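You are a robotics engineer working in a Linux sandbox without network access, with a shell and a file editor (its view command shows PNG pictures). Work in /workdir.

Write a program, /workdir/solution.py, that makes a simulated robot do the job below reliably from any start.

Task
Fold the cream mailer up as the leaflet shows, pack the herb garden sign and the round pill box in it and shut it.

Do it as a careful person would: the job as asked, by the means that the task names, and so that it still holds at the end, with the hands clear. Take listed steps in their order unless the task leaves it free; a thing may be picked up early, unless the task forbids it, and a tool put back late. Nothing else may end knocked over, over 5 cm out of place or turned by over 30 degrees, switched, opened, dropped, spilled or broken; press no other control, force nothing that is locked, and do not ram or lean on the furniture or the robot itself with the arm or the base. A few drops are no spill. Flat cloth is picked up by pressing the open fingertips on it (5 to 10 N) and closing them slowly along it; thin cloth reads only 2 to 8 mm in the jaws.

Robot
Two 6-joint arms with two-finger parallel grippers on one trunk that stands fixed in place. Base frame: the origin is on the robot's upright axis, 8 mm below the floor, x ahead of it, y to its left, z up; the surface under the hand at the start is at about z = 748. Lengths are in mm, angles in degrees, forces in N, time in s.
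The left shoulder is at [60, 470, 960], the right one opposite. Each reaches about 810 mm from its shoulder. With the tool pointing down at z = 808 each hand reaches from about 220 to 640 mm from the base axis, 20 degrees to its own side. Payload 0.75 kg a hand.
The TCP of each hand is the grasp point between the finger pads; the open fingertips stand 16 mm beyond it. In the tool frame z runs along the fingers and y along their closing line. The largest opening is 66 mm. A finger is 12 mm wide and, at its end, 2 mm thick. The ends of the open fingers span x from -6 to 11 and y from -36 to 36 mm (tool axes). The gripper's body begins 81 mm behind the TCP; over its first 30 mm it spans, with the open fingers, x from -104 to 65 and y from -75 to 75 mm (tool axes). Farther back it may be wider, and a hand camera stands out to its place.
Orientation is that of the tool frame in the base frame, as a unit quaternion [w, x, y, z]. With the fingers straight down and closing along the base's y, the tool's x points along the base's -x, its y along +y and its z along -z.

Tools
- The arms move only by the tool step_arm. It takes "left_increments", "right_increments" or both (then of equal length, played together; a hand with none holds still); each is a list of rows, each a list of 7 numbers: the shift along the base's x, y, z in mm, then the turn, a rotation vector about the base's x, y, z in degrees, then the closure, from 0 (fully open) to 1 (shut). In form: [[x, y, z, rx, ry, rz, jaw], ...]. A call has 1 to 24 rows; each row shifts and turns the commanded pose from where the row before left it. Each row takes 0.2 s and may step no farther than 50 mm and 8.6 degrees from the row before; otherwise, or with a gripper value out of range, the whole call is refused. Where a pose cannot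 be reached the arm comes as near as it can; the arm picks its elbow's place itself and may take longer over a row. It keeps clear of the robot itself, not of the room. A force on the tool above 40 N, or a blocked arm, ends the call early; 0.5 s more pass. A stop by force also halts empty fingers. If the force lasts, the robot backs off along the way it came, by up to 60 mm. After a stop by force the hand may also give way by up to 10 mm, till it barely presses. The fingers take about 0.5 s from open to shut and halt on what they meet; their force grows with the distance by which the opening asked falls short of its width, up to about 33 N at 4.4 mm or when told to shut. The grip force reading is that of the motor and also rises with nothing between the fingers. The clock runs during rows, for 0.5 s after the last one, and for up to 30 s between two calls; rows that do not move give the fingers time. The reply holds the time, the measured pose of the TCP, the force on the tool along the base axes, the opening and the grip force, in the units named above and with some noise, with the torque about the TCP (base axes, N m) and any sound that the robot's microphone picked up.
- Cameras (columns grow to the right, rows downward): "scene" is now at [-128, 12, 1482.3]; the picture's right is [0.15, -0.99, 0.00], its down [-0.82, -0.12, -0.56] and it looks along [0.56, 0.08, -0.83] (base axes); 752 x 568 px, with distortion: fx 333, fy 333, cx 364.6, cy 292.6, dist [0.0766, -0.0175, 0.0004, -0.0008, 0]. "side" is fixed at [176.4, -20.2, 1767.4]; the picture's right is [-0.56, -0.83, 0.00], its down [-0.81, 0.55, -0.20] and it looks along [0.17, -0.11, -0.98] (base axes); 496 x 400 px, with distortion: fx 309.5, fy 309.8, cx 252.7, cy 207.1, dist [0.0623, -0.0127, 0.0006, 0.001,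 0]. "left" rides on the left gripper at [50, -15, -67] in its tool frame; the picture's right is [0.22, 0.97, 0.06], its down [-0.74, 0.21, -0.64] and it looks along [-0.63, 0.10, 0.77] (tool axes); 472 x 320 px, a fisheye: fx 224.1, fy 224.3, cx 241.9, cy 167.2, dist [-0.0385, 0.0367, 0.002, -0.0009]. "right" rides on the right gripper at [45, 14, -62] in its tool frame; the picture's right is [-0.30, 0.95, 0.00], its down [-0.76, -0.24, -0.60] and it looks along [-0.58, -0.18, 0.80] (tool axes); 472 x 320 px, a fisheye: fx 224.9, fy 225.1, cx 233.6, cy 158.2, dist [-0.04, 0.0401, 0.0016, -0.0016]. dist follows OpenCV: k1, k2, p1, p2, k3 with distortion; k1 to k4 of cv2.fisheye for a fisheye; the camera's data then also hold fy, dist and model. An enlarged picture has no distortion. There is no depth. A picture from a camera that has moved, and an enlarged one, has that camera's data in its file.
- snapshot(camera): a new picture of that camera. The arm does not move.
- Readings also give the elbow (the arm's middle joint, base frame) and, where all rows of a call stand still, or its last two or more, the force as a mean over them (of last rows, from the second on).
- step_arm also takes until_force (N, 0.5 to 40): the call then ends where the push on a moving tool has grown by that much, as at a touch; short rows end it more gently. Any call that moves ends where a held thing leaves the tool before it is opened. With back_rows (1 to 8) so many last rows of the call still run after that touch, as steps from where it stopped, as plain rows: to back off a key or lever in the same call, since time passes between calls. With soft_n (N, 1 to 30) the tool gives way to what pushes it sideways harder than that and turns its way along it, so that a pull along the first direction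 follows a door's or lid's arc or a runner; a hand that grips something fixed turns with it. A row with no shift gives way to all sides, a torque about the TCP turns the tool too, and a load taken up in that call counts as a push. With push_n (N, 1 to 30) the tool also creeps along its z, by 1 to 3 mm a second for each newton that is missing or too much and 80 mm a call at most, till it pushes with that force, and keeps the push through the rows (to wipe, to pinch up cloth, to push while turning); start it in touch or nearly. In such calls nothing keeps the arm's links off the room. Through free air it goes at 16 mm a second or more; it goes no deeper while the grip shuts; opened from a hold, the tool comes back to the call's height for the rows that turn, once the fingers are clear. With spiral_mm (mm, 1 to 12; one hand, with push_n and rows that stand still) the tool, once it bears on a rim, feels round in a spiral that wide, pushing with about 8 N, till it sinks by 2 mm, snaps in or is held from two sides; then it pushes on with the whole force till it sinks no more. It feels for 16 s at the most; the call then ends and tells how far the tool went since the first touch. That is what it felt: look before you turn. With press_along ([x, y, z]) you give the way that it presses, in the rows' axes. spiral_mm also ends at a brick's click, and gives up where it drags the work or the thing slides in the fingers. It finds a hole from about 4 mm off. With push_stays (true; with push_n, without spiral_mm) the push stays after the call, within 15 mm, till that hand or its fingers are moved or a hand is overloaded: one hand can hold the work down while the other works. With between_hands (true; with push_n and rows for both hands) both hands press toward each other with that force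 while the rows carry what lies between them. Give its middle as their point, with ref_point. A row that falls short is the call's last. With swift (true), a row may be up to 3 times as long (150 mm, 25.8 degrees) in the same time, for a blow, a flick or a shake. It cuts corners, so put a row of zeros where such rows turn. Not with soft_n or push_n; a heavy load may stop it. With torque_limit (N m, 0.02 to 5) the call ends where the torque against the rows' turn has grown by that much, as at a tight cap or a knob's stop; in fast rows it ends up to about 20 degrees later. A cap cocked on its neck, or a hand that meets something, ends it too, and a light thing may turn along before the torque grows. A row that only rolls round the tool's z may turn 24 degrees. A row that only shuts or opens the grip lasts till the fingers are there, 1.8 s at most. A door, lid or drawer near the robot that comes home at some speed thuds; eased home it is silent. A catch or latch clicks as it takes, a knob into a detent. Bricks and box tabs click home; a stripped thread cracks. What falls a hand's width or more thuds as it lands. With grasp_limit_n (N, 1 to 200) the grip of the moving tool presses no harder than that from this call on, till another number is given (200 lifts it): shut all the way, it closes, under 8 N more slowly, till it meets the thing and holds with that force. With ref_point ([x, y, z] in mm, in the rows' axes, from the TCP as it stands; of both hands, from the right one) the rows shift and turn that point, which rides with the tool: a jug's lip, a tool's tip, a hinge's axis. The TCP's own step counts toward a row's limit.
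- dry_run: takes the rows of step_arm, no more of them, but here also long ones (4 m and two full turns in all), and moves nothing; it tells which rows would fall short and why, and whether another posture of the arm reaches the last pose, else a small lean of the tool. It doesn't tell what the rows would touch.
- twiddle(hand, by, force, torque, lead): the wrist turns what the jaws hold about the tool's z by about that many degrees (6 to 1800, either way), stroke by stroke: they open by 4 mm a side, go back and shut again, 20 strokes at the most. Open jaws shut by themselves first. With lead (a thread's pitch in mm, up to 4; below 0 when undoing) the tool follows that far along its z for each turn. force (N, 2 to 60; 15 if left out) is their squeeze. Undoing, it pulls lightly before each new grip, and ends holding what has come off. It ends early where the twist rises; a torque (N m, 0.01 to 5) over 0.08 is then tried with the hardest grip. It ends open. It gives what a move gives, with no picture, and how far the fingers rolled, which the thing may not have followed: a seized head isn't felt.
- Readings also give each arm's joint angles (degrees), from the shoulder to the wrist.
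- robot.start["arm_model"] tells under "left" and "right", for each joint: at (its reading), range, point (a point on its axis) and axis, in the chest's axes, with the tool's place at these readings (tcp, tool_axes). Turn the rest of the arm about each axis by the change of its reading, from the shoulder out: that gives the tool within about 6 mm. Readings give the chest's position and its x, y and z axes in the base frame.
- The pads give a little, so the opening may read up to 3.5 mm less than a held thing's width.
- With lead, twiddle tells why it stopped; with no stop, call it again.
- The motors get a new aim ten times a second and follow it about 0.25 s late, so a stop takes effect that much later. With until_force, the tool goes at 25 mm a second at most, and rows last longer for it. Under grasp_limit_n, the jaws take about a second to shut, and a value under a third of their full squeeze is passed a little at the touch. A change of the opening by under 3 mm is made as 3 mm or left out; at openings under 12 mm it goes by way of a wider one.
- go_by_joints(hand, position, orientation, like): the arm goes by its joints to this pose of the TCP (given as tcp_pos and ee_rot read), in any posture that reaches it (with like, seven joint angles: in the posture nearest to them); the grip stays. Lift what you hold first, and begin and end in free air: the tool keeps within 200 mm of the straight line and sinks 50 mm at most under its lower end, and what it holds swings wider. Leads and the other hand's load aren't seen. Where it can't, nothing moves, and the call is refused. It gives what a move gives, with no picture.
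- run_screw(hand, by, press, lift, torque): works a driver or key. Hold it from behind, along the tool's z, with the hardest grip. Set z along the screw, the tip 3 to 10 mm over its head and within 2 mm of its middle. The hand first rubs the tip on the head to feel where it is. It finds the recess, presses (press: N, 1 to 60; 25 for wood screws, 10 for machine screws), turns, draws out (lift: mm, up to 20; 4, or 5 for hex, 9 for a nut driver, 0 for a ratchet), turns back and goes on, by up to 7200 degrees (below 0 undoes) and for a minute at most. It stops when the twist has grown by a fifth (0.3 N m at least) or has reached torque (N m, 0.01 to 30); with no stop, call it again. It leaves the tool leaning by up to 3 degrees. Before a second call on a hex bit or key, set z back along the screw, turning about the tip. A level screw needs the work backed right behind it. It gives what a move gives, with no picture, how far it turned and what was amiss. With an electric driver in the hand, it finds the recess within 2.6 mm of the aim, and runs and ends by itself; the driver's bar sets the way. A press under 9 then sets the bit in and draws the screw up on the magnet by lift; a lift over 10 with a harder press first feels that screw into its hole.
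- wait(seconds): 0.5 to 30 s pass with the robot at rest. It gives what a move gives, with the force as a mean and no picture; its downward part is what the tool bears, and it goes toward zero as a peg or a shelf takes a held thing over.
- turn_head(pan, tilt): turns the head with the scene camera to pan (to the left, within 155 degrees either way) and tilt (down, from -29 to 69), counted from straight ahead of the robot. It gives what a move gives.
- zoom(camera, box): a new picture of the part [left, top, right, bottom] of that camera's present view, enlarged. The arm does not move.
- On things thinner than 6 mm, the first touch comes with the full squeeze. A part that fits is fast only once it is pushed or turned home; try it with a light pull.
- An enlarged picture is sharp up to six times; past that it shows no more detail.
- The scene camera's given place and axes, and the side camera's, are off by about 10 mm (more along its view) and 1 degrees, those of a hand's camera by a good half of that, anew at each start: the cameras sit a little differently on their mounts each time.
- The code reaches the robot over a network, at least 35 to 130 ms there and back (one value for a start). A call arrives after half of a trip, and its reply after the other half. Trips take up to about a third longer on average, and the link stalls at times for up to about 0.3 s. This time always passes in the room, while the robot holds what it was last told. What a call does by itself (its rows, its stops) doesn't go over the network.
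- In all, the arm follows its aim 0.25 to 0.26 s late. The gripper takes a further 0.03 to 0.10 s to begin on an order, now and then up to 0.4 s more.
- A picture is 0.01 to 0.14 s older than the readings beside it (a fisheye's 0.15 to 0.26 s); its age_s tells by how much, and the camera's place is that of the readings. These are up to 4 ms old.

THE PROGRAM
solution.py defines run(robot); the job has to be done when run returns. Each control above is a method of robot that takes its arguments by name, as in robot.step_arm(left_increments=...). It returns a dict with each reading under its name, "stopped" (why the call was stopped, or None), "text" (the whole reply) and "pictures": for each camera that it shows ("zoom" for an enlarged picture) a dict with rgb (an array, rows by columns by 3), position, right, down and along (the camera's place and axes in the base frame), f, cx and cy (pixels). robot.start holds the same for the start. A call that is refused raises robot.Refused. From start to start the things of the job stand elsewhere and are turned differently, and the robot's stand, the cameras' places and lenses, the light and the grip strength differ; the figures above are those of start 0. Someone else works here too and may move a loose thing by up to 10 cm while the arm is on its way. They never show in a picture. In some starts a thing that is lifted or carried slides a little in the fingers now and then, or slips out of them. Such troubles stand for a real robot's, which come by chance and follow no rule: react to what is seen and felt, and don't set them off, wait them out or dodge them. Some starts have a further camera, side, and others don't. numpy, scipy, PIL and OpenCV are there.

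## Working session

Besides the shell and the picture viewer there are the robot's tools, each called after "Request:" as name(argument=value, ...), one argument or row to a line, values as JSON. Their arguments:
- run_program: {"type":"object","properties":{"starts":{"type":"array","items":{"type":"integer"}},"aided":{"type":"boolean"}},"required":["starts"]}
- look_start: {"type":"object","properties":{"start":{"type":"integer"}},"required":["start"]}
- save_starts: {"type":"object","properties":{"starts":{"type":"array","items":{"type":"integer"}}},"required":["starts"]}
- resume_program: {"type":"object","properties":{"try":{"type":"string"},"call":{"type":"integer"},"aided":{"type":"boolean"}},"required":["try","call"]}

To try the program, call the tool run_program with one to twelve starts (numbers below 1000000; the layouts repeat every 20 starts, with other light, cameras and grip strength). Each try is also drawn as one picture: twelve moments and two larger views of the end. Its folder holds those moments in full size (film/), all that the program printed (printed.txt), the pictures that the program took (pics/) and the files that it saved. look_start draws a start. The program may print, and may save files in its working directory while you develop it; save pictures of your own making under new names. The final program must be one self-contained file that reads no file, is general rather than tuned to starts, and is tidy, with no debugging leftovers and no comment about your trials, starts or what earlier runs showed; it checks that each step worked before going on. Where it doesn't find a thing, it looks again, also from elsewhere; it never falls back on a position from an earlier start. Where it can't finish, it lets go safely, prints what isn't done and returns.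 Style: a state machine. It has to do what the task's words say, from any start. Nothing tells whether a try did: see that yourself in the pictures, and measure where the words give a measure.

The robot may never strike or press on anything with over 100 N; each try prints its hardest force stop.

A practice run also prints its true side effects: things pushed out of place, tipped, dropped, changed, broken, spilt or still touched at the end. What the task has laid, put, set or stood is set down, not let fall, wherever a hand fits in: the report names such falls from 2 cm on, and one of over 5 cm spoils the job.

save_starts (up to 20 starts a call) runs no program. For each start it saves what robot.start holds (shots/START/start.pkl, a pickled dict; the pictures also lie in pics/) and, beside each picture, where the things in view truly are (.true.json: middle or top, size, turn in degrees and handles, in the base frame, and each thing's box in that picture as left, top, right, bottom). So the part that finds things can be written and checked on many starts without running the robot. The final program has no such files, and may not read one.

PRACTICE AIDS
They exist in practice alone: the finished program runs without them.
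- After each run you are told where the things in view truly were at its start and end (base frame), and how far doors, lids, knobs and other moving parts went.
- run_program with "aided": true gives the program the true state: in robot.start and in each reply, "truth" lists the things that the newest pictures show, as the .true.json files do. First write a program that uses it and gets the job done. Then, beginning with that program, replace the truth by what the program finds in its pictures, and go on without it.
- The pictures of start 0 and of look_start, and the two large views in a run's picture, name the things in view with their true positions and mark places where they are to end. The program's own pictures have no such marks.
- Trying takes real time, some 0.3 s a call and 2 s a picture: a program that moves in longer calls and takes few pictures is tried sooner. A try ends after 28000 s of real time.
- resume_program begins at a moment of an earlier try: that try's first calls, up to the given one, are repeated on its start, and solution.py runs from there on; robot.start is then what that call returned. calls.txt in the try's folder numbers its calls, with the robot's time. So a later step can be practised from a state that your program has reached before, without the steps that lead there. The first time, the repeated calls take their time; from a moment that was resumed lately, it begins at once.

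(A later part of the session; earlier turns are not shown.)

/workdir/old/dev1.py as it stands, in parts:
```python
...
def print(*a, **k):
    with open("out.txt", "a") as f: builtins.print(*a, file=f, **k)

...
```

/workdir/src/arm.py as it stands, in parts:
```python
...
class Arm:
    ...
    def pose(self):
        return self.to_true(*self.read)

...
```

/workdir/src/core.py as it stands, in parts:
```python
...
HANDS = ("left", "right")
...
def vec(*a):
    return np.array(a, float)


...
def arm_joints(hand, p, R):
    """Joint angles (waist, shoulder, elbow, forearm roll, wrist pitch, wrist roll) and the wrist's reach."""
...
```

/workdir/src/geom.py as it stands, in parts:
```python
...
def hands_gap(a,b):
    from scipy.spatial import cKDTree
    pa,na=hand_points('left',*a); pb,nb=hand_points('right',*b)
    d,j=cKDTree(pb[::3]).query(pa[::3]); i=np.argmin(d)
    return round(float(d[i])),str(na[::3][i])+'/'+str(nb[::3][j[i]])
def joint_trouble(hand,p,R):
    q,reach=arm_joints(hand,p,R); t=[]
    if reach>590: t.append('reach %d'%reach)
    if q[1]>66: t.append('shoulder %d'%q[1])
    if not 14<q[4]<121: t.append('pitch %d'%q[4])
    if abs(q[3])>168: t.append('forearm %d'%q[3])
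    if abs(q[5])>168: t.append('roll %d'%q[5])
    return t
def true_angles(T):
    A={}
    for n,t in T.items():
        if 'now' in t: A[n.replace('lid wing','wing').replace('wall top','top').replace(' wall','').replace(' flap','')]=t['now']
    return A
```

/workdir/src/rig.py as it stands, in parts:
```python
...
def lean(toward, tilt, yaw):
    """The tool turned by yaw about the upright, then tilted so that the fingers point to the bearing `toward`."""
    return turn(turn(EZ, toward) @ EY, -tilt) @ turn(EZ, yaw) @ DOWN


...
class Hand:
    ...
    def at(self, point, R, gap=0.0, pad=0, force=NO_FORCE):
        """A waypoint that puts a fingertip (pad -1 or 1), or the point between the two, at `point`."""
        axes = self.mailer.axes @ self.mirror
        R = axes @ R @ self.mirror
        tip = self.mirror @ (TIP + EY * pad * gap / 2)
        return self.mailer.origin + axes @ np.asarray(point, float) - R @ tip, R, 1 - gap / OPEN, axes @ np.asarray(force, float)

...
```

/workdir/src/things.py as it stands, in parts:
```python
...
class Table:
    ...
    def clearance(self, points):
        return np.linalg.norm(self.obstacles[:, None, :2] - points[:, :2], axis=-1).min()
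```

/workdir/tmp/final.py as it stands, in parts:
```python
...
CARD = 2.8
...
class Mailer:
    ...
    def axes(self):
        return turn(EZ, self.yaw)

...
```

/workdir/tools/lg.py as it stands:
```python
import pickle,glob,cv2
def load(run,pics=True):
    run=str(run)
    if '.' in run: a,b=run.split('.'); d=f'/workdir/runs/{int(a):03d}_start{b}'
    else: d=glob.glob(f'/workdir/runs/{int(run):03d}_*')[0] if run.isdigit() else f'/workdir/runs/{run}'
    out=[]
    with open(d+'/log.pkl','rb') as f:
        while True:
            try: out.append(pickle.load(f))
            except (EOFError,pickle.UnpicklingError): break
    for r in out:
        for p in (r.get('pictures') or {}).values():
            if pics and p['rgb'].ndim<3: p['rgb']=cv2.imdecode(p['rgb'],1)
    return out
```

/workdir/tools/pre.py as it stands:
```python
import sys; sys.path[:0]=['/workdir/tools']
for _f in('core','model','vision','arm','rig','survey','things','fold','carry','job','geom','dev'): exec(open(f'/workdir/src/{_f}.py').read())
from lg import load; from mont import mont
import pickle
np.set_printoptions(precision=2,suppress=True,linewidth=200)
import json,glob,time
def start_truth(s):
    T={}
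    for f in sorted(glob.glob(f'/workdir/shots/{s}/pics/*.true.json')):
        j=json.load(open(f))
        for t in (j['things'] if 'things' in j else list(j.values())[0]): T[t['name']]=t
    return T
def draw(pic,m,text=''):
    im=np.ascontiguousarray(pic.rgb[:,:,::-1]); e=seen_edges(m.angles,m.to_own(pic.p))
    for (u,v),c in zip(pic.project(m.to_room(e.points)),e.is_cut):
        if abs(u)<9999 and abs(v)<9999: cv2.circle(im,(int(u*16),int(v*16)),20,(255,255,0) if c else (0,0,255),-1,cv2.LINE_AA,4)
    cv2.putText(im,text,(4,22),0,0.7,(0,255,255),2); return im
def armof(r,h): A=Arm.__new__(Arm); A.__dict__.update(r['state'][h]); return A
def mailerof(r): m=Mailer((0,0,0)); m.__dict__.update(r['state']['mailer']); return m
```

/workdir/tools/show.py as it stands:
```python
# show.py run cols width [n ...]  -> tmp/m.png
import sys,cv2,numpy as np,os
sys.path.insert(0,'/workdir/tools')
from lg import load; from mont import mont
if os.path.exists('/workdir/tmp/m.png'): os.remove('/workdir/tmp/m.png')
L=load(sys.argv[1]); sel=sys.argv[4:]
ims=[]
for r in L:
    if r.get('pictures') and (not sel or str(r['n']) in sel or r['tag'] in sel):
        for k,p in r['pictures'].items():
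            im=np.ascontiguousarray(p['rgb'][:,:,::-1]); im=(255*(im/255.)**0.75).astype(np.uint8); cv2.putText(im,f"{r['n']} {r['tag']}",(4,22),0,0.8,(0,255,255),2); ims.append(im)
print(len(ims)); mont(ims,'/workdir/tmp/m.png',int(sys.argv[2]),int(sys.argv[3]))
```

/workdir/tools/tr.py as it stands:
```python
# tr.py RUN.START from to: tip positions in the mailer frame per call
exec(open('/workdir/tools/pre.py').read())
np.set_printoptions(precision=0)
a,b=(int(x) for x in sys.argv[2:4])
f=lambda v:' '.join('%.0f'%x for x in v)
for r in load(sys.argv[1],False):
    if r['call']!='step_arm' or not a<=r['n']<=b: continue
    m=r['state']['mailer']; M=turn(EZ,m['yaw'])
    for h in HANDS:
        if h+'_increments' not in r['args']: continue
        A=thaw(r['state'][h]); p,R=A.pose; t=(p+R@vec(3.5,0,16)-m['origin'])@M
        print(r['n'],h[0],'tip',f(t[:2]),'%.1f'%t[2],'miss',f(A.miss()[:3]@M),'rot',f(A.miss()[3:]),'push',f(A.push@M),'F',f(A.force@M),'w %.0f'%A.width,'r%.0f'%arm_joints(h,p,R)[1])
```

Request:
run_program(
  starts=[203,205,213,214,216,219],
  aided=true,
)

```text
start 203: the program ran to its end; ended at 729 s after 474 calls; force stops 0; side effects: none; picture: runs/080_start203/film.png
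truly, at the start (base frame, mm): cream mailer middle [374.0, 68.0, 744.0], turned -78.0 degrees; herb garden sign middle [464.0, -240.0, 751.0], turned -119.0 degrees; cream mailer inside top [378.0, 69.0, 745.0], turned -78.0 degrees; round pill box middle [532.0, 322.0, 751.0], turned 115.0 degrees; cream mailer right front ear middle [316.0, -56.0, 744.0], turned to -0.0 degrees (shut 90.0, open 0.0); cream mailer right inner wall middle [413.0, -114.0, 744.0], turned to 0.0 degrees (shut 90.0, open 0.0); cream mailer right wall top middle [406.0, -82.0, 744.0], turned to 0.0 degrees (shut 90.0, open 0.0); cream mailer right outer wall middle [399.0, -49.0, 744.0], turned to -0.0 degrees (shut 90.0, open 0.0); cream mailer front wall middle [292.0, 50.0, 744.0], turned to 0.0 degrees (shut 90.0, open 0.0); cream mailer left inner wall middle [335.0, 250.0, 744.0], turned to 0.0 degrees (shut 90.0, open 0.0); cream mailer right back ear middle [478.0, -21.0, 744.0], turned to 0.0 degrees (shut 90.0, open 0.0); cream mailer left wall top middle [342.0, 217.0, 744.0], turned to 0.0 degrees (shut 90.0, open 0.0); cream mailer left back ear middle [433.0, 191.0, 744.0], turned to 0.0 degrees (shut 90.0, open 0.0); cream mailer left outer wall middle [349.0, 184.0, 744.0], turned to -0.0 degrees (shut 90.0, open 0.0); cream mailer left lid wing middle [518.0, 200.0, 744.0], turned to 0.0 degrees (shut 90.0, open 0.0); cream mailer left front ear middle [270.0, 157.0, 744.0], turned to -0.0 degrees (shut 90.0, open 0.0)
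truly, at the end (base frame, mm): cream mailer middle [417.0, -32.0, 744.0], turned -93.0 degrees; herb garden sign middle [418.0, -66.0, 754.0], turned -3.0 degrees; cream mailer inside top [421.0, -32.0, 745.0], turned -93.0 degrees; round pill box middle [422.0, -1.0, 754.0], turned 32.0 degrees; cream mailer right wall top middle [413.0, -117.0, 804.0], turned to 93.5 degrees (shut 90.0, open 0.0); cream mailer right outer wall middle [413.0, -121.0, 774.0], turned to 89.6 degrees (shut 90.0, open 0.0); cream mailer right front ear middle [382.0, -116.0, 773.0], turned to 89.5 degrees (shut 90.0, open 0.0); cream mailer right inner wall middle [413.0, -114.0, 774.0], turned to 85.9 degrees (shut 90.0, open 0.0); cream mailer right lid wing middle [414.0, -109.0, 780.0], turned to 90.1 degrees (shut 90.0, open 0.0); cream mailer left wall top middle [422.0, 53.0, 804.0], turned to 94.4 degrees (shut 90.0, open 0.0); cream mailer right back ear middle [443.0, -119.0, 772.0], turned to 89.5 degrees (shut 90.0, open 0.0); cream mailer left front ear middle [391.0, 54.0, 773.0], turned to 89.5 degrees (shut 90.0, open 0.0); cream mailer left outer wall middle [422.0, 56.0, 774.0], turned to 89.6 degrees (shut 90.0, open 0.0); cream mailer left inner wall middle [422.0, 49.0, 774.0], turned to 84.9 degrees (shut 90.0, open 0.0); cream mailer left lid wing middle [422.0, 44.0, 780.0], turned to 92.1 degrees (shut 90.0, open 0.0); cream mailer left back ear middle [451.0, 51.0, 772.0], turned to 89.5 degrees (shut 90.0, open 0.0)
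truly, parts that move: cream mailer right front ear turns from 90 (shut) to 0 (open) degrees: -0 at the start, -6.9 to 163.7 on the way, 89.5 at the end; cream mailer right inner wall turns from 90 (shut) to 0 (open) degrees: 0 at the start, 0 to 109.9 on the way, 85.9 at the end; cream mailer right wall top turns from 90 (shut) to 0 (open) degrees: 0 at the start, 0 to 98 on the way, 93.5 at the end; cream mailer right outer wall turns from 90 (shut) to 0 (open) degrees: -0 at the start, -0.1 to 93.8 on the way, 89.6 at the end; cream mailer front wall turns from 90 (shut) to 0 (open) degrees: 0 at the start, 0 to 141.7 on the way, 89.2 at the end; cream mailer left inner wall turns from 90 (shut) to 0 (open) degrees: 0 at the start, 0 to 109.7 on the way, 84.9 at the end; cream mailer right back ear turns from 90 (shut) to 0 (open) degrees: 0 at the start, -10.8 to 169.6 on the way, 89.5 at the end; cream mailer left wall top turns from 90 (shut) to 0 (open) degrees: 0 at the start, -0.3 to 99.1 on the way, 94.4 at the end

start 205: the program ran to its end; ended at 713 s after 483 calls; force stops 1, the hardest at 45 N; side effects: none; picture: runs/080_start205/film.png
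truly, at the start (base frame, mm): cream mailer middle [348.0, 54.0, 742.0], turned -86.0 degrees; herb garden sign middle [432.0, -274.0, 748.0], turned 37.0 degrees; cream mailer inside top [352.0, 54.0, 744.0], turned -86.0 degrees; round pill box middle [316.0, 391.0, 750.0], turned 17.0 degrees; cream mailer right front ear middle [272.0, -60.0, 742.0], turned to -0.0 degrees (shut 90.0, open 0.0); cream mailer right outer wall middle [356.0, -65.0, 742.0], turned to -0.0 degrees (shut 90.0, open 0.0); cream mailer right wall top middle [358.0, -99.0, 742.0], turned to 0.0 degrees (shut 90.0, open 0.0); cream mailer right inner wall middle [361.0, -132.0, 742.0], turned to 0.0 degrees (shut 90.0, open 0.0); cream mailer front wall middle [264.0, 48.0, 742.0], turned to -0.0 degrees (shut 90.0, open 0.0); cream mailer left outer wall middle [340.0, 173.0, 742.0], turned to -0.0 degrees (shut 90.0, open 0.0); cream mailer left wall top middle [337.0, 206.0, 742.0], turned to 0.0 degrees (shut 90.0, open 0.0); cream mailer left front ear middle [258.0, 157.0, 742.0], turned to -0.0 degrees (shut 90.0, open 0.0); cream mailer left inner wall middle [335.0, 240.0, 742.0], turned to 0.0 degrees (shut 90.0, open 0.0); cream mailer right back ear middle [438.0, -49.0, 742.0], turned to 0.0 degrees (shut 90.0, open 0.0); cream mailer left back ear middle [423.0, 168.0, 742.0], turned to 0.0 degrees (shut 90.0, open 0.0); cream mailer back wall middle [432.0, 60.0, 742.0], turned to -0.0 degrees (shut 90.0, open 0.0)
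truly, at the end (base frame, mm): cream mailer middle [398.0, -24.0, 742.0], turned -90.0 degrees; herb garden sign middle [402.0, -57.0, 751.0], turned 179.0 degrees; cream mailer inside top [402.0, -24.0, 744.0], turned -90.0 degrees; round pill box middle [401.0, 9.0, 753.0], turned -65.0 degrees; cream mailer left wall top middle [398.0, 61.0, 803.0], turned to 91.8 degrees (shut 90.0, open 0.0); cream mailer right wall top middle [398.0, -109.0, 803.0], turned to 93.3 degrees (shut 90.0, open 0.0); cream mailer left outer wall middle [398.0, 65.0, 773.0], turned to 89.6 degrees (shut 90.0, open 0.0); cream mailer right outer wall middle [398.0, -113.0, 773.0], turned to 89.6 degrees (shut 90.0, open 0.0); cream mailer left front ear middle [367.0, 61.0, 772.0], turned to 89.5 degrees (shut 90.0, open 0.0); cream mailer right front ear middle [368.0, -109.0, 772.0], turned to 89.5 degrees (shut 90.0, open 0.0); cream mailer left inner wall middle [398.0, 57.0, 773.0], turned to 87.5 degrees (shut 90.0, open 0.0); cream mailer right inner wall middle [398.0, -105.0, 773.0], turned to 86.1 degrees (shut 90.0, open 0.0); cream mailer right lid wing middle [399.0, -101.0, 779.0], turned to 90.5 degrees (shut 90.0, open 0.0); cream mailer left lid wing middle [399.0, 52.0, 779.0], turned to 92.8 degrees (shut 90.0, open 0.0); cream mailer left back ear middle [428.0, 61.0, 771.0], turned to 89.5 degrees (shut 90.0, open 0.0); cream mailer right back ear middle [428.0, -109.0, 771.0], turned to 89.5 degrees (shut 90.0, open 0.0)
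truly, parts that move: cream mailer right front ear turns from 90 (shut) to 0 (open) degrees: -0 at the start, -4.3 to 162.8 on the way, 89.5 at the end; cream mailer right outer wall turns from 90 (shut) to 0 (open) degrees: -0 at the start, -0 to 94.2 on the way, 89.6 at the end; cream mailer right wall top turns from 90 (shut) to 0 (open) degrees: 0 at the start, -0.2 to 99.1 on the way, 93.3 at the end; cream mailer right inner wall turns from 90 (shut) to 0 (open) degrees: 0 at the start, 0 to 109.7 on the way, 86.1 at the end; cream mailer front wall turns from 90 (shut) to 0 (open) degrees: -0 at the start, -0 to 139.8 on the way, 89.2 at the end; cream mailer left outer wall turns from 90 (shut) to 0 (open) degrees: -0 at the start, -7.8 to 90.4 on the way, 89.6 at the end; cream mailer left wall top turns from 90 (shut) to 0 (open) degrees: 0 at the start, -0.3 to 101.1 on the way, 91.8 at the end; cream mailer left front ear turns from 90 (shut) to 0 (open) degrees: -0 at the start, -4.6 to 161.9 on the way, 89.5 at the end

start 213: the program ran to its end; ended at 722 s after 469 calls; force stops 0; side effects: none; picture: runs/080_start213/film.png
truly, at the start (base frame, mm): cream mailer middle [275.0, 88.0, 733.0], turned -101.0 degrees; herb garden sign middle [244.0, -260.0, 739.0], turned -37.0 degrees; cream mailer inside top [278.0, 87.0, 735.0], turned -101.0 degrees; round pill box middle [378.0, 342.0, 740.0], turned 65.0 degrees; cream mailer left inner wall middle [309.0, 271.0, 733.0], turned to 0.0 degrees (shut 90.0, open 0.0); cream mailer left wall top middle [303.0, 238.0, 733.0], turned to 0.0 degrees (shut 90.0, open 0.0); cream mailer right wall top middle [246.0, -63.0, 733.0], turned to 0.0 degrees (shut 90.0, open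 0.0); cream mailer right inner wall middle [240.0, -95.0, 733.0], turned to 0.0 degrees (shut 90.0, open 0.0); cream mailer right outer wall middle [253.0, -29.0, 733.0], turned to -0.0 degrees (shut 90.0, open 0.0); cream mailer left outer wall middle [296.0, 205.0, 733.0], turned to -0.0 degrees (shut 90.0, open 0.0); cream mailer left back ear middle [376.0, 179.0, 733.0], turned to 0.0 degrees (shut 90.0, open 0.0); cream mailer right back ear middle [336.0, -35.0, 733.0], turned to 0.0 degrees (shut 90.0, open 0.0); cream mailer right front ear middle [173.0, -4.0, 733.0], turned to -0.0 degrees (shut 90.0, open 0.0); cream mailer left lid wing middle [458.0, 154.0, 733.0], turned to 0.0 degrees (shut 90.0, open 0.0); cream mailer left front ear middle [213.0, 210.0, 733.0], turned to -0.0 degrees (shut 90.0, open 0.0); cream mailer right lid wing middle [421.0, -41.0, 733.0], turned to 0.0 degrees (shut 90.0, open 0.0)
truly, at the end (base frame, mm): cream mailer middle [401.0, -27.0, 733.0], turned -89.0 degrees; herb garden sign middle [406.0, -60.0, 742.0], turned -179.0 degrees; cream mailer inside top [405.0, -27.0, 735.0], turned -89.0 degrees; round pill box middle [405.0, 5.0, 743.0], turned -16.0 degrees; cream mailer right wall top middle [402.0, -113.0, 794.0], turned to 93.4 degrees (shut 90.0, open 0.0); cream mailer left wall top middle [400.0, 58.0, 794.0], turned to 93.6 degrees (shut 90.0, open 0.0); cream mailer right outer wall middle [402.0, -116.0, 764.0], turned to 89.6 degrees (shut 90.0, open 0.0); cream mailer right front ear middle [372.0, -113.0, 763.0], turned to 89.5 degrees (shut 90.0, open 0.0); cream mailer right inner wall middle [402.0, -109.0, 764.0], turned to 85.9 degrees (shut 90.0, open 0.0); cream mailer right lid wing middle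 [403.0, -104.0, 769.0], turned to 91.3 degrees (shut 90.0, open 0.0); cream mailer right back ear middle [432.0, -112.0, 762.0], turned to 89.5 degrees (shut 90.0, open 0.0); cream mailer left outer wall middle [400.0, 61.0, 764.0], turned to 89.6 degrees (shut 90.0, open 0.0); cream mailer left front ear middle [369.0, 57.0, 763.0], turned to 89.5 degrees (shut 90.0, open 0.0); cream mailer left inner wall middle [400.0, 54.0, 764.0], turned to 85.8 degrees (shut 90.0, open 0.0); cream mailer left lid wing middle [401.0, 49.0, 769.0], turned to 91.6 degrees (shut 90.0, open 0.0); cream mailer left back ear middle [429.0, 58.0, 762.0], turned to 89.5 degrees (shut 90.0, open 0.0)
truly, parts that move: cream mailer left inner wall turns from 90 (shut) to 0 (open) degrees: 0 at the start, 0 to 110.2 on the way, 85.8 at the end; cream mailer left wall top turns from 90 (shut) to 0 (open) degrees: 0 at the start, -0.3 to 99.3 on the way, 93.6 at the end; cream mailer right wall top turns from 90 (shut) to 0 (open) degrees: 0 at the start, 0 to 98.3 on the way, 93.4 at the end; cream mailer right inner wall turns from 90 (shut) to 0 (open) degrees: 0 at the start, 0 to 109.6 on the way, 85.9 at the end; cream mailer right outer wall turns from 90 (shut) to 0 (open) degrees: -0 at the start, -0 to 94.5 on the way, 89.6 at the end; cream mailer left outer wall turns from 90 (shut) to 0 (open) degrees: -0 at the start, -5.8 to 90.4 on the way, 89.6 at the end; cream mailer left back ear turns from 90 (shut) to 0 (open) degrees: 0 at the start, -10.2 to 166 on the way, 89.5 at the end; cream mailer right back ear turns from 90 (shut) to 0 (open) degrees: 0 at the start, -10.1 to 166.7 on the way, 89.5 at the end

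start 214: the program ran to its end; ended at 709 s after 458 calls; force stops 0; side effects: none; picture: runs/080_start214/film.png
truly, at the start (base frame, mm): cream mailer middle [339.0, 143.0, 734.0], turned -93.0 degrees; herb garden sign middle [334.0, -219.0, 740.0], turned -175.0 degrees; cream mailer inside top [343.0, 142.0, 735.0], turned -93.0 degrees; round pill box middle [245.0, 440.0, 741.0], turned 33.0 degrees; cream mailer left inner wall middle [348.0, 328.0, 734.0], turned to 0.0 degrees (shut 90.0, open 0.0); cream mailer right wall top middle [332.0, -10.0, 734.0], turned to 0.0 degrees (shut 90.0, open 0.0); cream mailer right inner wall middle [330.0, -43.0, 734.0], turned to 0.0 degrees (shut 90.0, open 0.0); cream mailer right outer wall middle [333.0, 24.0, 734.0], turned to -0.0 degrees (shut 90.0, open 0.0); cream mailer right front ear middle [251.0, 38.0, 734.0], turned to -0.0 degrees (shut 90.0, open 0.0); cream mailer left wall top middle [346.0, 295.0, 734.0], turned to 0.0 degrees (shut 90.0, open 0.0); cream mailer left outer wall middle [345.0, 261.0, 734.0], turned to -0.0 degrees (shut 90.0, open 0.0); cream mailer right back ear middle [417.0, 30.0, 734.0], turned to 0.0 degrees (shut 90.0, open 0.0); cream mailer left back ear middle [427.0, 247.0, 734.0], turned to 0.0 degrees (shut 90.0, open 0.0); cream mailer left front ear middle [261.0, 255.0, 734.0], turned to -0.0 degrees (shut 90.0, open 0.0); cream mailer front wall middle [255.0, 147.0, 734.0], turned to 0.0 degrees (shut 90.0, open 0.0); cream mailer back wall middle [424.0, 138.0, 734.0], turned to -0.0 degrees (shut 90.0, open 0.0)
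truly, at the end (base frame, mm): cream mailer middle [403.0, -31.0, 734.0], turned -94.0 degrees; herb garden sign middle [405.0, -63.0, 743.0], turned -3.0 degrees; round pill box middle [416.0, 1.0, 744.0], turned -111.0 degrees; cream mailer right wall top middle [397.0, -116.0, 795.0], turned to 89.9 degrees (shut 90.0, open 0.0); cream mailer left wall top middle [409.0, 54.0, 795.0], turned to 93.8 degrees (shut 90.0, open 0.0); cream mailer right outer wall middle [397.0, -120.0, 765.0], turned to 89.5 degrees (shut 90.0, open 0.0); cream mailer right inner wall middle [398.0, -112.0, 765.0], turned to 89.4 degrees (shut 90.0, open 0.0); cream mailer right front ear middle [367.0, -114.0, 763.0], turned to 89.5 degrees (shut 90.0, open 0.0); cream mailer right back ear middle [427.0, -118.0, 763.0], turned to 89.5 degrees (shut 90.0, open 0.0); cream mailer right lid wing middle [399.0, -108.0, 770.0], turned to 90.4 degrees (shut 90.0, open 0.0); cream mailer left outer wall middle [409.0, 57.0, 765.0], turned to 89.6 degrees (shut 90.0, open 0.0); cream mailer left front ear middle [378.0, 56.0, 763.0], turned to 89.5 degrees (shut 90.0, open 0.0); cream mailer left inner wall middle [409.0, 50.0, 765.0], turned to 85.5 degrees (shut 90.0, open 0.0); cream mailer left lid wing middle [409.0, 45.0, 770.0], turned to 90.5 degrees (shut 90.0, open 0.0); cream mailer left back ear middle [438.0, 52.0, 763.0], turned to 89.5 degrees (shut 90.0, open 0.0); cream mailer lid middle [403.0, -31.0, 793.0], turned to 91.3 degrees (shut 90.0, open 0.0)
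truly, parts that move: cream mailer left inner wall turns from 90 (shut) to 0 (open) degrees: 0 at the start, 0 to 109 on the way, 85.5 at the end; cream mailer right wall top turns from 90 (shut) to 0 (open) degrees: 0 at the start, -0.3 to 99.2 on the way, 89.9 at the end; cream mailer right inner wall turns from 90 (shut) to 0 (open) degrees: 0 at the start, 0 to 110 on the way, 89.4 at the end; cream mailer right outer wall turns from 90 (shut) to 0 (open) degrees: -0 at the start, -0 to 94.6 on the way, 89.5 at the end; cream mailer right front ear turns from 90 (shut) to 0 (open) degrees: -0 at the start, -5.2 to 164.8 on the way, 89.5 at the end; cream mailer left wall top turns from 90 (shut) to 0 (open) degrees: 0 at the start, -0.3 to 99.3 on the way, 93.8 at the end; cream mailer left outer wall turns from 90 (shut) to 0 (open) degrees: -0 at the start, -7.3 to 90.4 on the way, 89.6 at the end; cream mailer right back ear turns from 90 (shut) to 0 (open) degrees: 0 at the start, -10.2 to 166.6 on the way, 89.5 at the end

start 216: the program ran to its end; ended at 706 s after 456 calls; force stops 0; side effects: none; picture: runs/080_start216/film.png
truly, at the start (base frame, mm): cream mailer middle [374.0, 13.0, 750.0], turned -116.0 degrees; herb garden sign middle [459.0, -272.0, 757.0], turned -152.0 degrees; cream mailer inside top [377.0, 11.0, 752.0], turned -116.0 degrees; round pill box middle [418.0, 285.0, 758.0], turned 3.0 degrees; cream mailer left front ear middle [345.0, 147.0, 750.0], turned to -0.0 degrees (shut 90.0, open 0.0); cream mailer left wall top middle [439.0, 151.0, 750.0], turned to 0.0 degrees (shut 90.0, open 0.0); cream mailer left outer wall middle [425.0, 120.0, 750.0], turned to -0.0 degrees (shut 90.0, open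 0.0); cream mailer left inner wall middle [454.0, 181.0, 750.0], turned to 0.0 degrees (shut 90.0, open 0.0); cream mailer right inner wall middle [293.0, -155.0, 750.0], turned to 0.0 degrees (shut 90.0, open 0.0); cream mailer right wall top middle [308.0, -125.0, 750.0], turned to 0.0 degrees (shut 90.0, open 0.0); cream mailer right outer wall middle [322.0, -95.0, 750.0], turned to -0.0 degrees (shut 90.0, open 0.0); cream mailer right back ear middle [402.0, -121.0, 750.0], turned to 0.0 degrees (shut 90.0, open 0.0); cream mailer front wall middle [298.0, 49.0, 750.0], turned to 0.0 degrees (shut 90.0, open 0.0); cream mailer left back ear middle [495.0, 75.0, 750.0], turned to 0.0 degrees (shut 90.0, open 0.0); cream mailer right front ear middle [252.0, -50.0, 750.0], turned to -0.0 degrees (shut 90.0, open 0.0); cream mailer right lid wing middle [482.0, -149.0, 750.0], turned to 0.0 degrees (shut 90.0, open 0.0)
truly, at the end (base frame, mm): cream mailer middle [403.0, -23.0, 750.0], turned -88.0 degrees; herb garden sign middle [409.0, -57.0, 760.0], turned 4.0 degrees; cream mailer inside top [407.0, -23.0, 752.0], turned -88.0 degrees; cream mailer right wall top middle [407.0, -108.0, 811.0], turned to 93.5 degrees (shut 90.0, open 0.0); cream mailer left wall top middle [400.0, 62.0, 811.0], turned to 93.1 degrees (shut 90.0, open 0.0); cream mailer right outer wall middle [407.0, -111.0, 781.0], turned to 89.6 degrees (shut 90.0, open 0.0); cream mailer right front ear middle [376.0, -109.0, 780.0], turned to 89.5 degrees (shut 90.0, open 0.0); cream mailer right inner wall middle [407.0, -104.0, 781.0], turned to 85.8 degrees (shut 90.0, open 0.0); cream mailer right lid wing middle [407.0, -100.0, 787.0], turned to 90.4 degrees (shut 90.0, open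 0.0); cream mailer left outer wall middle [400.0, 65.0, 781.0], turned to 89.6 degrees (shut 90.0, open 0.0); cream mailer right back ear middle [436.0, -107.0, 779.0], turned to 89.5 degrees (shut 90.0, open 0.0); cream mailer left front ear middle [370.0, 61.0, 780.0], turned to 89.5 degrees (shut 90.0, open 0.0); cream mailer left inner wall middle [400.0, 58.0, 781.0], turned to 86.3 degrees (shut 90.0, open 0.0); cream mailer left lid wing middle [401.0, 54.0, 787.0], turned to 90.4 degrees (shut 90.0, open 0.0); cream mailer left back ear middle [430.0, 63.0, 779.0], turned to 89.5 degrees (shut 90.0, open 0.0); cream mailer lid middle [404.0, -23.0, 809.0], turned to 91.3 degrees (shut 90.0, open 0.0)
truly, parts that move: cream mailer left front ear turns from 90 (shut) to 0 (open) degrees: -0 at the start, -7.8 to 163.4 on the way, 89.5 at the end; cream mailer left wall top turns from 90 (shut) to 0 (open) degrees: 0 at the start, -0.3 to 98.2 on the way, 93.1 at the end; cream mailer left outer wall turns from 90 (shut) to 0 (open) degrees: -0 at the start, -4.4 to 90.4 on the way, 89.6 at the end; cream mailer left inner wall turns from 90 (shut) to 0 (open) degrees: 0 at the start, 0 to 109.4 on the way, 86.3 at the end; cream mailer right inner wall turns from 90 (shut) to 0 (open) degrees: 0 at the start, 0 to 108.5 on the way, 85.8 at the end; cream mailer right wall top turns from 90 (shut) to 0 (open) degrees: 0 at the start, 0 to 98 on the way, 93.5 at the end; cream mailer right outer wall turns from 90 (shut) to 0 (open) degrees: -0 at the start, -0 to 95.1 on the way, 89.6 at the end; cream mailer right back ear turns from 90 (shut) to 0 (open) degrees: 0 at the start, -11.2 to 169.2 on the way, 89.5 at the end

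start 219: the program ran to its end; ended at 690 s after 466 calls; force stops 0; side effects: none; picture: runs/080_start219/film.png
truly, at the start (base frame, mm): cream mailer middle [261.0, -113.0, 732.0], turned -94.0 degrees; herb garden sign middle [289.0, -440.0, 738.0], turned 104.0 degrees; cream mailer inside top [265.0, -113.0, 734.0], turned -94.0 degrees; round pill box middle [362.0, 179.0, 739.0], turned -169.0 degrees; cream mailer left back ear middle [351.0, -10.0, 732.0], turned to 0.0 degrees (shut 90.0, open 0.0); cream mailer left outer wall middle [269.0, 6.0, 732.0], turned to -0.0 degrees (shut 90.0, open 0.0); cream mailer left wall top middle [271.0, 40.0, 732.0], turned to 0.0 degrees (shut 90.0, open 0.0); cream mailer left lid wing middle [435.0, -25.0, 732.0], turned to 0.0 degrees (shut 90.0, open 0.0); cream mailer left inner wall middle [273.0, 73.0, 732.0], turned to 0.0 degrees (shut 90.0, open 0.0); cream mailer back wall middle [345.0, -118.0, 732.0], turned to -0.0 degrees (shut 90.0, open 0.0); cream mailer lid middle [428.0, -124.0, 732.0], turned to -0.0 degrees (shut 90.0, open 0.0); cream mailer left front ear middle [185.0, 1.0, 732.0], turned to -0.0 degrees (shut 90.0, open 0.0); cream mailer tuck flap middle [507.0, -129.0, 732.0], turned to -0.0 degrees (shut 90.0, open 0.0); cream mailer front wall middle [177.0, -107.0, 732.0], turned to -0.0 degrees (shut 90.0, open 0.0); cream mailer right lid wing middle [421.0, -223.0, 732.0], turned to 0.0 degrees (shut 90.0, open 0.0); cream mailer right inner wall middle [248.0, -298.0, 732.0], turned to 0.0 degrees (shut 90.0, open 0.0)
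truly, at the end (base frame, mm): cream mailer middle [384.0, -31.0, 732.0], turned -92.0 degrees; herb garden sign middle [390.0, -65.0, 741.0], turned 179.0 degrees; cream mailer inside top [388.0, -31.0, 734.0], turned -92.0 degrees; round pill box middle [391.0, -1.0, 742.0], turned 89.0 degrees; cream mailer right wall top middle [382.0, -116.0, 793.0], turned to 93.4 degrees (shut 90.0, open 0.0); cream mailer left wall top middle [386.0, 54.0, 793.0], turned to 94.9 degrees (shut 90.0, open 0.0); cream mailer right outer wall middle [381.0, -119.0, 763.0], turned to 89.6 degrees (shut 90.0, open 0.0); cream mailer right inner wall middle [382.0, -112.0, 763.0], turned to 85.9 degrees (shut 90.0, open 0.0); cream mailer right back ear middle [411.0, -117.0, 761.0], turned to 89.5 degrees (shut 90.0, open 0.0); cream mailer right front ear middle [351.0, -115.0, 762.0], turned to 89.5 degrees (shut 90.0, open 0.0); cream mailer right lid wing middle [383.0, -107.0, 768.0], turned to 91.2 degrees (shut 90.0, open 0.0); cream mailer left outer wall middle [386.0, 58.0, 763.0], turned to 89.6 degrees (shut 90.0, open 0.0); cream mailer left front ear middle [355.0, 55.0, 762.0], turned to 89.5 degrees (shut 90.0, open 0.0); cream mailer left inner wall middle [386.0, 51.0, 763.0], turned to 85.4 degrees (shut 90.0, open 0.0); cream mailer left lid wing middle [387.0, 45.0, 768.0], turned to 92.1 degrees (shut 90.0, open 0.0); cream mailer left back ear middle [416.0, 53.0, 761.0], turned to 89.5 degrees (shut 90.0, open 0.0)
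truly, parts that move: cream mailer left back ear turns from 90 (shut) to 0 (open) degrees: 0 at the start, -10.4 to 168 on the way, 89.5 at the end; cream mailer left outer wall turns from 90 (shut) to 0 (open) degrees: -0 at the start, -4.8 to 90.4 on the way, 89.6 at the end; cream mailer left wall top turns from 90 (shut) to 0 (open) degrees: 0 at the start, -0.3 to 99.2 on the way, 94.9 at the end; cream mailer left lid wing turns from 90 (shut) to 0 (open) degrees: 0 at the start, 0 to 167.8 on the way, 92.1 at the end; cream mailer left inner wall turns from 90 (shut) to 0 (open) degrees: 0 at the start, 0 to 109.6 on the way, 85.4 at the end; cream mailer back wall turns from 90 (shut) to 0 (open) degrees: -0 at the start, -0 to 142.7 on the way, 91.2 at the end; cream mailer lid turns from 90 (shut) to 0 (open) degrees: -0 at the start, -2.6 to 91.3 on the way, 91.3 at the end; cream mailer left front ear turns from 90 (shut) to 0 (open) degrees: -0 at the start, -5 to 163.8 on the way, 89.5 at the end
```

```bash
cd /workdir && cp -r src old/src080; grep -E "TROUBLE|CRASH|GIVE" runs/080_*/out.txt | cut -c1-220; grep -B9 -A6 TROUBLE runs/080_start205/out.txt | cut -c1-200 | head -50
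cat > tmp/fz.py <<'E'
exec(open('/workdir/tools/pre.py').read())
import collections
D=collections.defaultdict(list)
for d in sorted(glob.glob('runs/07[67]_*')+glob.glob('runs/080_*')):
    L=load(d[5:],False); st=''; M=collections.defaultdict(float)
    for r in L:
        if r['call']=='mark': st=r['tag']
        if r['call']!='step_arm': continue
        for h in HANDS:
            if h+'_increments' in r['args']:
                k=(st,r['tag'],h); M[k]=max(M[k],np.linalg.norm(r[h+'_contact_force']))
    for k,v in M.items(): D[k].append(v)
for k,v in D.items():
    if max(v)>29: print(k,len(v),np.median(v).round(),np.sort(v)[-4:].round())
E
python3 tmp/fz.py
```

```text
runs/080_start205/out.txt:TROUBLE stopped in row 3 (left hand): the force on the tool passed its limit at 45 N (the readings are from after the stop); the commanded pose is now the measured one
runs/080_start213/out.txt:TROUBLE the herb garden sign is not in the fingers
    133 l miss [ 2.9 12.1 -0.5] F [-3.8  3.1 10.7] w 0.0
   look 138 0.67 [385.8 -18.5] -5 off [2.1 0.6] 0.5 
    141 l miss [ 2.8 10.3 -0.7] F [-3.3  5.  14. ] w 0.0
   look 146 0.66 [391.5 -21.2] -3 off [2.4 0.3] 0.5 
   look 147 0.66 [391.7 -21.1] -3 off [2.3 0.2] 0.5 front=2
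   look 150 0.58 [392.4 -22.2] -2 off [1.6 0.3] 0.4 front=3/0
   == 155 lift off [2.6 0.4] 0.4 front=2
   == 157 lift off [2.6 0.4] 0.4 front=14
   !! 158 scoop ['stopped in row 3 (left hand): the force on the tool passed its limit at 45 N (the readings are from after the stop); the commanded pose is now the measured one']
TROUBLE stopped in row 3 (left hand): the force on the tool passed its limit at 45 N (the readings are from after the stop); the commanded pose is now the measured one
   == 159 trouble off [2.6 0.4] 0.4 front=1
# 167 t=233 front_wall
   look 168 0.64 [393.6 -22.8] -2 off [2.3 0.9] 0.0 front=3
   look 172 0.66 [393.6 -22.8] -2 off [2.4 0.9] 0.0 
   look 173 0.66 [393.5 -22.8] -2 off [2.4 0.9] 0.0 front=3
   look 176 0.57 [394.4 -24.1] -2 off [2.6 0.2] -0.2 front=4/1
('back_wall', 'slide', 'right') 26 19.0 [25. 28. 28. 31.]
('back_wall', 'scoop', 'left') 26 29.0 [31. 32. 32. 33.]
('front_wall', 'scoop', 'left') 26 29.0 [32. 33. 34. 34.]
('right_side', 'hold_floor', 'left') 26 24.0 [27. 28. 30. 30.]
('right_side', 'start_side', 'left') 26 27.0 [32. 33. 33. 34.]
('right_side', 'roll_side', 'right') 26 8.0 [10. 13. 13. 39.]
('right_side', 'stroke_down', 'right') 26 23.0 [28. 28. 29. 30.]
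('left_side', 'press_ridge', 'right') 25 24.0 [27. 28. 29. 30.]
('left_side', 'start_side', 'right') 25 27.0 [30. 30. 31. 31.]
('left_side', 'stroke_down', 'left') 25 23.0 [28. 29. 30. 30.]
```

```bash
cd /workdir && python3 tools/tr.py 80.205 150 160 | cut -c1-230; sed -n '/# 167/,/# .* ears/p' runs/080_start205/out.txt | cut -c1-160 | head -24; python3 tools/show.py 80.205 3 520 155 157 159; cat > tmp/fz2.py <<'E'
exec(open('/workdir/tools/pre.py').read())
for d in sorted(glob.glob('runs/07[67]_*')+glob.glob('runs/080_*')):
    for r in load(d[5:],False):
        if r['call']=='step_arm' and r['tag']=='roll_side' and 'right_increments' in r['args'] and np.linalg.norm(r['right_contact_force'])>25: print(d,r['n'],r['right_contact_force'])
E
python3 tmp/fz2.py
```

```text
151 r tip -91 25 19.6 miss 1 -2 1 rot 0 0 0 push 0 0 0 F -0 -1 2 w 66 r483
152 r tip -89 30 5.9 miss -6 3 -1 rot -1 0 -0 push 0 0 -2 F -4 -6 6 w 66 r489
153 l tip -16 69 5.2 miss -0 -2 -1 rot -0 -0 0 push -8 -0 -26 F 2 7 33 w 58 r425
153 r tip -83 29 6.1 miss 0 1 -0 rot -0 -0 0 push 11 -0 -2 F -13 -4 4 w 66 r489
154 r tip -82 28 8.4 miss 0 1 -7 rot -1 0 1 push 11 0 1 F -12 -2 -3 w 66 r491
156 r tip -81 28 20.8 miss -0 1 -7 rot -1 0 1 push 11 -0 0 F -11 0 -4 w 66 r492
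158 r tip -41 17 38.4 miss 36 -10 -1 rot 2 0 3 push 11 -0 -2 F -0 -1 0 w 66 r494
160 l tip -15 68 6.6 miss 0 -1 1 rot -0 -0 0 push 0 0 0 F 1 -0 0 w 66 r425
# 167 t=233 front_wall
   look 168 0.64 [393.6 -22.8] -2 off [2.3 0.9] 0.0 front=3
   look 172 0.66 [393.6 -22.8] -2 off [2.4 0.9] 0.0 
   look 173 0.66 [393.5 -22.8] -2 off [2.4 0.9] 0.0 front=3
   look 176 0.57 [394.4 -24.1] -2 off [2.6 0.2] -0.2 front=4/1
   == 181 lift off [3.5 1.2] 0.8 front=6
   == 183 lift off [3.5 1.2] 0.8 front=14
   == 185 lift off [3.5 1.2] 0.8 front=28
   == 187 lift off [3.5 1.2] 0.8 front=49
   look 190 0.47 [395.6 -24. ] -1 off [2.4 1. ] 0.1 front=26
   == 196 edge off [4.4 1.1] 1.1 front=72 Louter=-8 Ltop=3 Linner=4
   == 198 over off [13.4  0.3] 3.1 front=128 Louter=0 Ltop=-0 Linner=0
   == 200 press off [13.4  0.3] 3.1 Rfear=-4 front=140 Lfear=-5
   look 204 0.72 [406.5 -24.1] 2 off [2.5 0.1] 0.0 front=71
# 204 t=279 ears
3
runs/076_start126 313 [-13.5, -12.8, 34.1]
```

View /workdir/tmp/m.png

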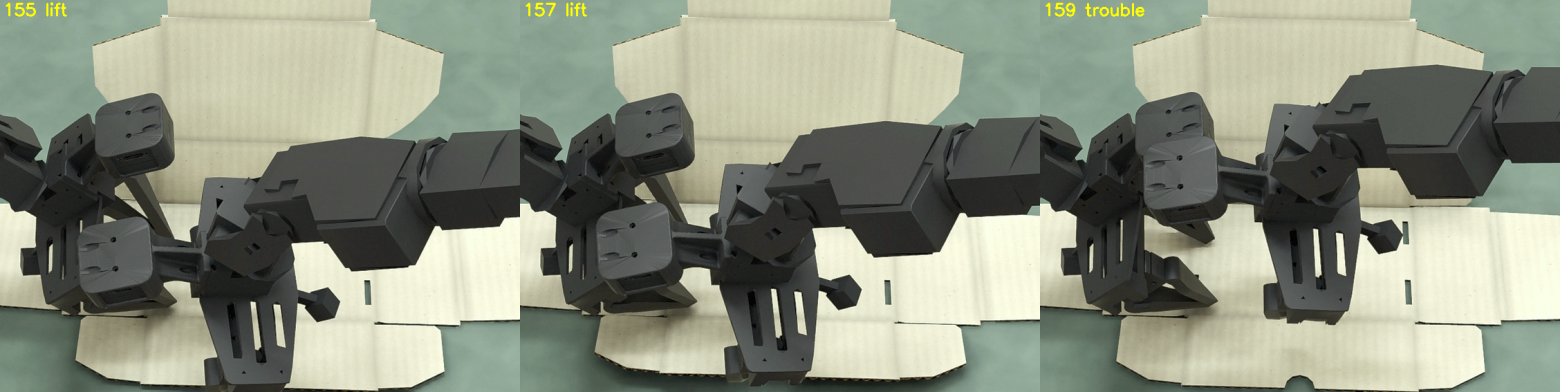

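```bash
cd /workdir && cat src/geom.py | cut -c1-260
```

```text
# dev only: collision model
def _box(x,y,z): return np.array([(a,b,c) for c in z for a in x for b in y],float)
def hand_parts(hand,width):
    P={}
    for s in (1,-1):
        w=width/2
        sec=lambda z,x0,x1,t:[(x,s*y,z) for x in (x0,x1) for y in (w,w+t)]
        n='+' if s>0 else '-'
        P['tip'+n]=np.array(sec(16,-1,9,2.5)+sec(-14,-12,17.5,14),float)
        P['fing'+n]=np.array(sec(-14,-12,17.5,14)+sec(-40,-22,25,23),float)
        P['root'+n]=np.array(sec(-40,-27,29,24)+sec(-78,-27,29,24),float)
    P['rail']=_box((-21,30),(-76,76),(-78,-107))
    P['body']=_box((-35,30),(-28,28),(-107,-200))
    P['arm']=_box((-75,-20),(-15,15),(-110,-140))
    P['d405']=_box((-120,-70),(-22,22),(-93,-140))
    c=vec(50,-15,-67) if hand=='left' else vec(45,14,-62)
    P['cube']=_box((-10,22),(-16,16),(6,-26))+c
    return P
def _fill(b,step=5):
    n=[max(2,int(np.linalg.norm(b[7]-b[7-k])/step)+1) for k in (4,2,1)]
    u,v,w=[a.ravel() for a in np.meshgrid(*[np.linspace(0,1,k) for k in n],indexing='ij')]
    keep=(u%1==0)|(v%1==0)|(w%1==0); u,v,w=u[keep,None],v[keep,None],w[keep,None]
    return sum(b[4*i+2*j+k]*(u if i else 1-u)*(v if j else 1-v)*(w if k else 1-w) for i in (0,1) for j in (0,1) for k in (0,1))
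_HP={}
def hand_points(hand,p,R,width):
    k=(hand,round(width))
    if k not in _HP:
        P={n:_fill(b) for n,b in hand_parts(hand,width).items()}
        _HP[k]=(np.vstack(list(P.values())),np.array([n for n,v in P.items() for _ in v]))
    pts,names=_HP[k]
    return pts@R.T+p,names
def _sdf(o):
    im=np.zeros((560,560),np.uint8); cv2.fillPoly(im,[np.int32(np.round((o+280)*8))],1,shift=3)
    return cv2.distanceTransform(1-im,cv2.DIST_L2,5)
_SDF={n:_sdf(v[3]) for n,v in PANELS.items()}
def clearance(hand,p,R,width,C,M,angles,skip=()):
    """{thing:(mm,hand part)}"""
    pts,names=hand_points(hand,p,R,width); q=(pts-C)@M; out={}
    def put(n,d): i=np.argmin(d); out[n]=(round(float(d[i])),str(names[i]))
    for n,(Rp,t) in folded(angles).items():
        if n in skip: continue
        if abs(Rp[2,2])>0.9995 and abs((Rp@vec(*PANELS[n][3].mean(0),MID)+t)[2])<4: continue
        l=(q-t)@Rp; ij=np.clip(np.round(l[:,:2]+280).astype(int),0,559)
        put(n,np.hypot(_SDF[n][ij[:,1],ij[:,0]],np.maximum(abs(l[:,2]-MID)-MID,0)))
    put('table',np.where(np.char.startswith(names,'tip'),99,q[:,2]-CARD))
    put('slab',np.where((pts[:,0]<165)&(pts[:,2]<833),-1,np.hypot(np.maximum(pts[:,0]-165,0),np.maximum(pts[:,2]-833,0))))
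    return out
def hands_gap(a,b):
    from scipy.spatial import cKDTree
    pa,na=hand_points('left',*a); pb,nb=hand_points('right',*b)
    d,j=cKDTree(pb[::3]).query(pa[::3]); i=np.argmin(d)
    return round(float(d[i])),str(na[::3][i])+'/'+str(nb[::3][j[i]])
def joint_trouble(hand,p,R):
    q,reach=arm_joints(hand,p,R); t=[]
    if reach>590: t.append('reach %d'%reach)
    if q[1]>66: t.append('shoulder %d'%q[1])
    if not 14<q[4]<121: t.append('pitch %d'%q[4])
    if abs(q[3])>168: t.append('forearm %d'%q[3])
    if abs(q[5])>168: t.append('roll %d'%q[5])
    return t
def true_angles(T):
    A={}
    for n,t in T.items():
        if 'now' in t: A[n.replace('lid wing','wing').replace('wall top','top').replace(' wall','').replace(' flap','')]=t['now']
    return A
```

```bash
cd /workdir && cat > tmp/gap.py <<'E'
exec(open('/workdir/tools/pre.py').read())
L={r['n']:r for r in load('80.205',False)}
r=L[156]; m=mailerof(r); ang={**m.angles,**true_angles(r['state']['T'])}; print({k:v for k,v in ang.items() if abs(v)>2})
for n in (156,158):
    a,b=armof(L[n],'left'),armof(L[n],'right'); print(n,hands_gap((*a.pose,a.width),(*b.pose,b.width)))
class G: pass
g=G(); g.arms={h:armof(r,h) for h in HANDS}; left=Hand(g,m,'left'); b=armof(L[158],'right')
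for x,y,az,tilt,gap in ((-15,-70,84,40,58),(0,-70,84,40,58),(5,-70,84,40,58),(5,-76,84,40,58),(10,-76,80,40,58),(10,-78,76,40,58),(15,-78,76,40,50),(10,-78,70,40,58)):
    R=lean(az,tilt,az); p,Rr,*_=left.at((x,y,CARD+5*abs(R[2,0])),R,gap)
    c=clearance('left',p,Rr,gap,m.origin,m.axes,{**ang,'back':72,'front':49}); c2=clearance('left',p+m.axes@vec(0,12,40),Rr,gap,m.origin,m.axes,{**ang,'back':72,'front':0})
    print((x,y,az,tilt,gap),[hands_gap((p,Rr,gap),(b.pose[0]+m.axes@vec(d,d*0.28,0),b.pose[1],b.width))[0] for d in (0,15)],sorted((v,k) for k,v in c.items() if k!='table')[:2],sorted((v,k) for k,v in c2.items() if k!='table')[:1],joint_trouble('left',p,Rr),arm_joints('left',p,Rr)[0][3:5].round())
E
python3 tmp/gap.py
```

```text
{'front': 14.3, 'back': 72.7, 'left back ear': -3.1, 'right back ear': -3.1}
156 (14, 'd405/rail')
158 (11, 'd405/d405')
(-15, -70, 84, 40, 58) [12, 1] [((4, 'root-'), 'left front ear'), ((5, 'tip-'), 'front')] [((37, 'rail'), 'left wing')] [] [-77.  27.]
(0, -70, 84, 40, 58) [24, 12] [((10, 'rail'), 'left wing'), ((15, 'root-'), 'left front ear')] [((22, 'rail'), 'left wing')] [] [-73.  28.]
(5, -70, 84, 40, 58) [24, 17] [((6, 'rail'), 'left wing'), ((13, 'root+'), 'left back ear')] [((18, 'rail'), 'left wing')] [] [-72.  29.]
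(5, -76, 84, 40, 58) [30, 17] [((7, 'rail'), 'left wing'), ((13, 'root+'), 'left back ear')] [((20, 'rail'), 'left wing')] [] [-73.  29.]
(10, -76, 80, 40, 58) [28, 21] [((9, 'rail'), 'left wing'), ((12, 'tip+'), 'back')] [((21, 'rail'), 'left wing')] [] [-76.  26.]
(10, -78, 76, 40, 58) [30, 19] [((13, 'tip+'), 'back'), ((13, 'tip+'), 'left back ear')] [((26, 'tip+'), 'left back ear')] [] [-80.  23.]
(15, -78, 76, 40, 50) [29, 24] [((12, 'tip+'), 'back'), ((12, 'tip+'), 'left back ear')] [((25, 'tip+'), 'back')] [] [-79.  23.]
(10, -78, 70, 40, 58) [29, 17] [((14, 'tip+'), 'back'), ((14, 'tip+'), 'left back ear')] [((27, 'tip+'), 'left back ear')] [] [-88.  18.]
```

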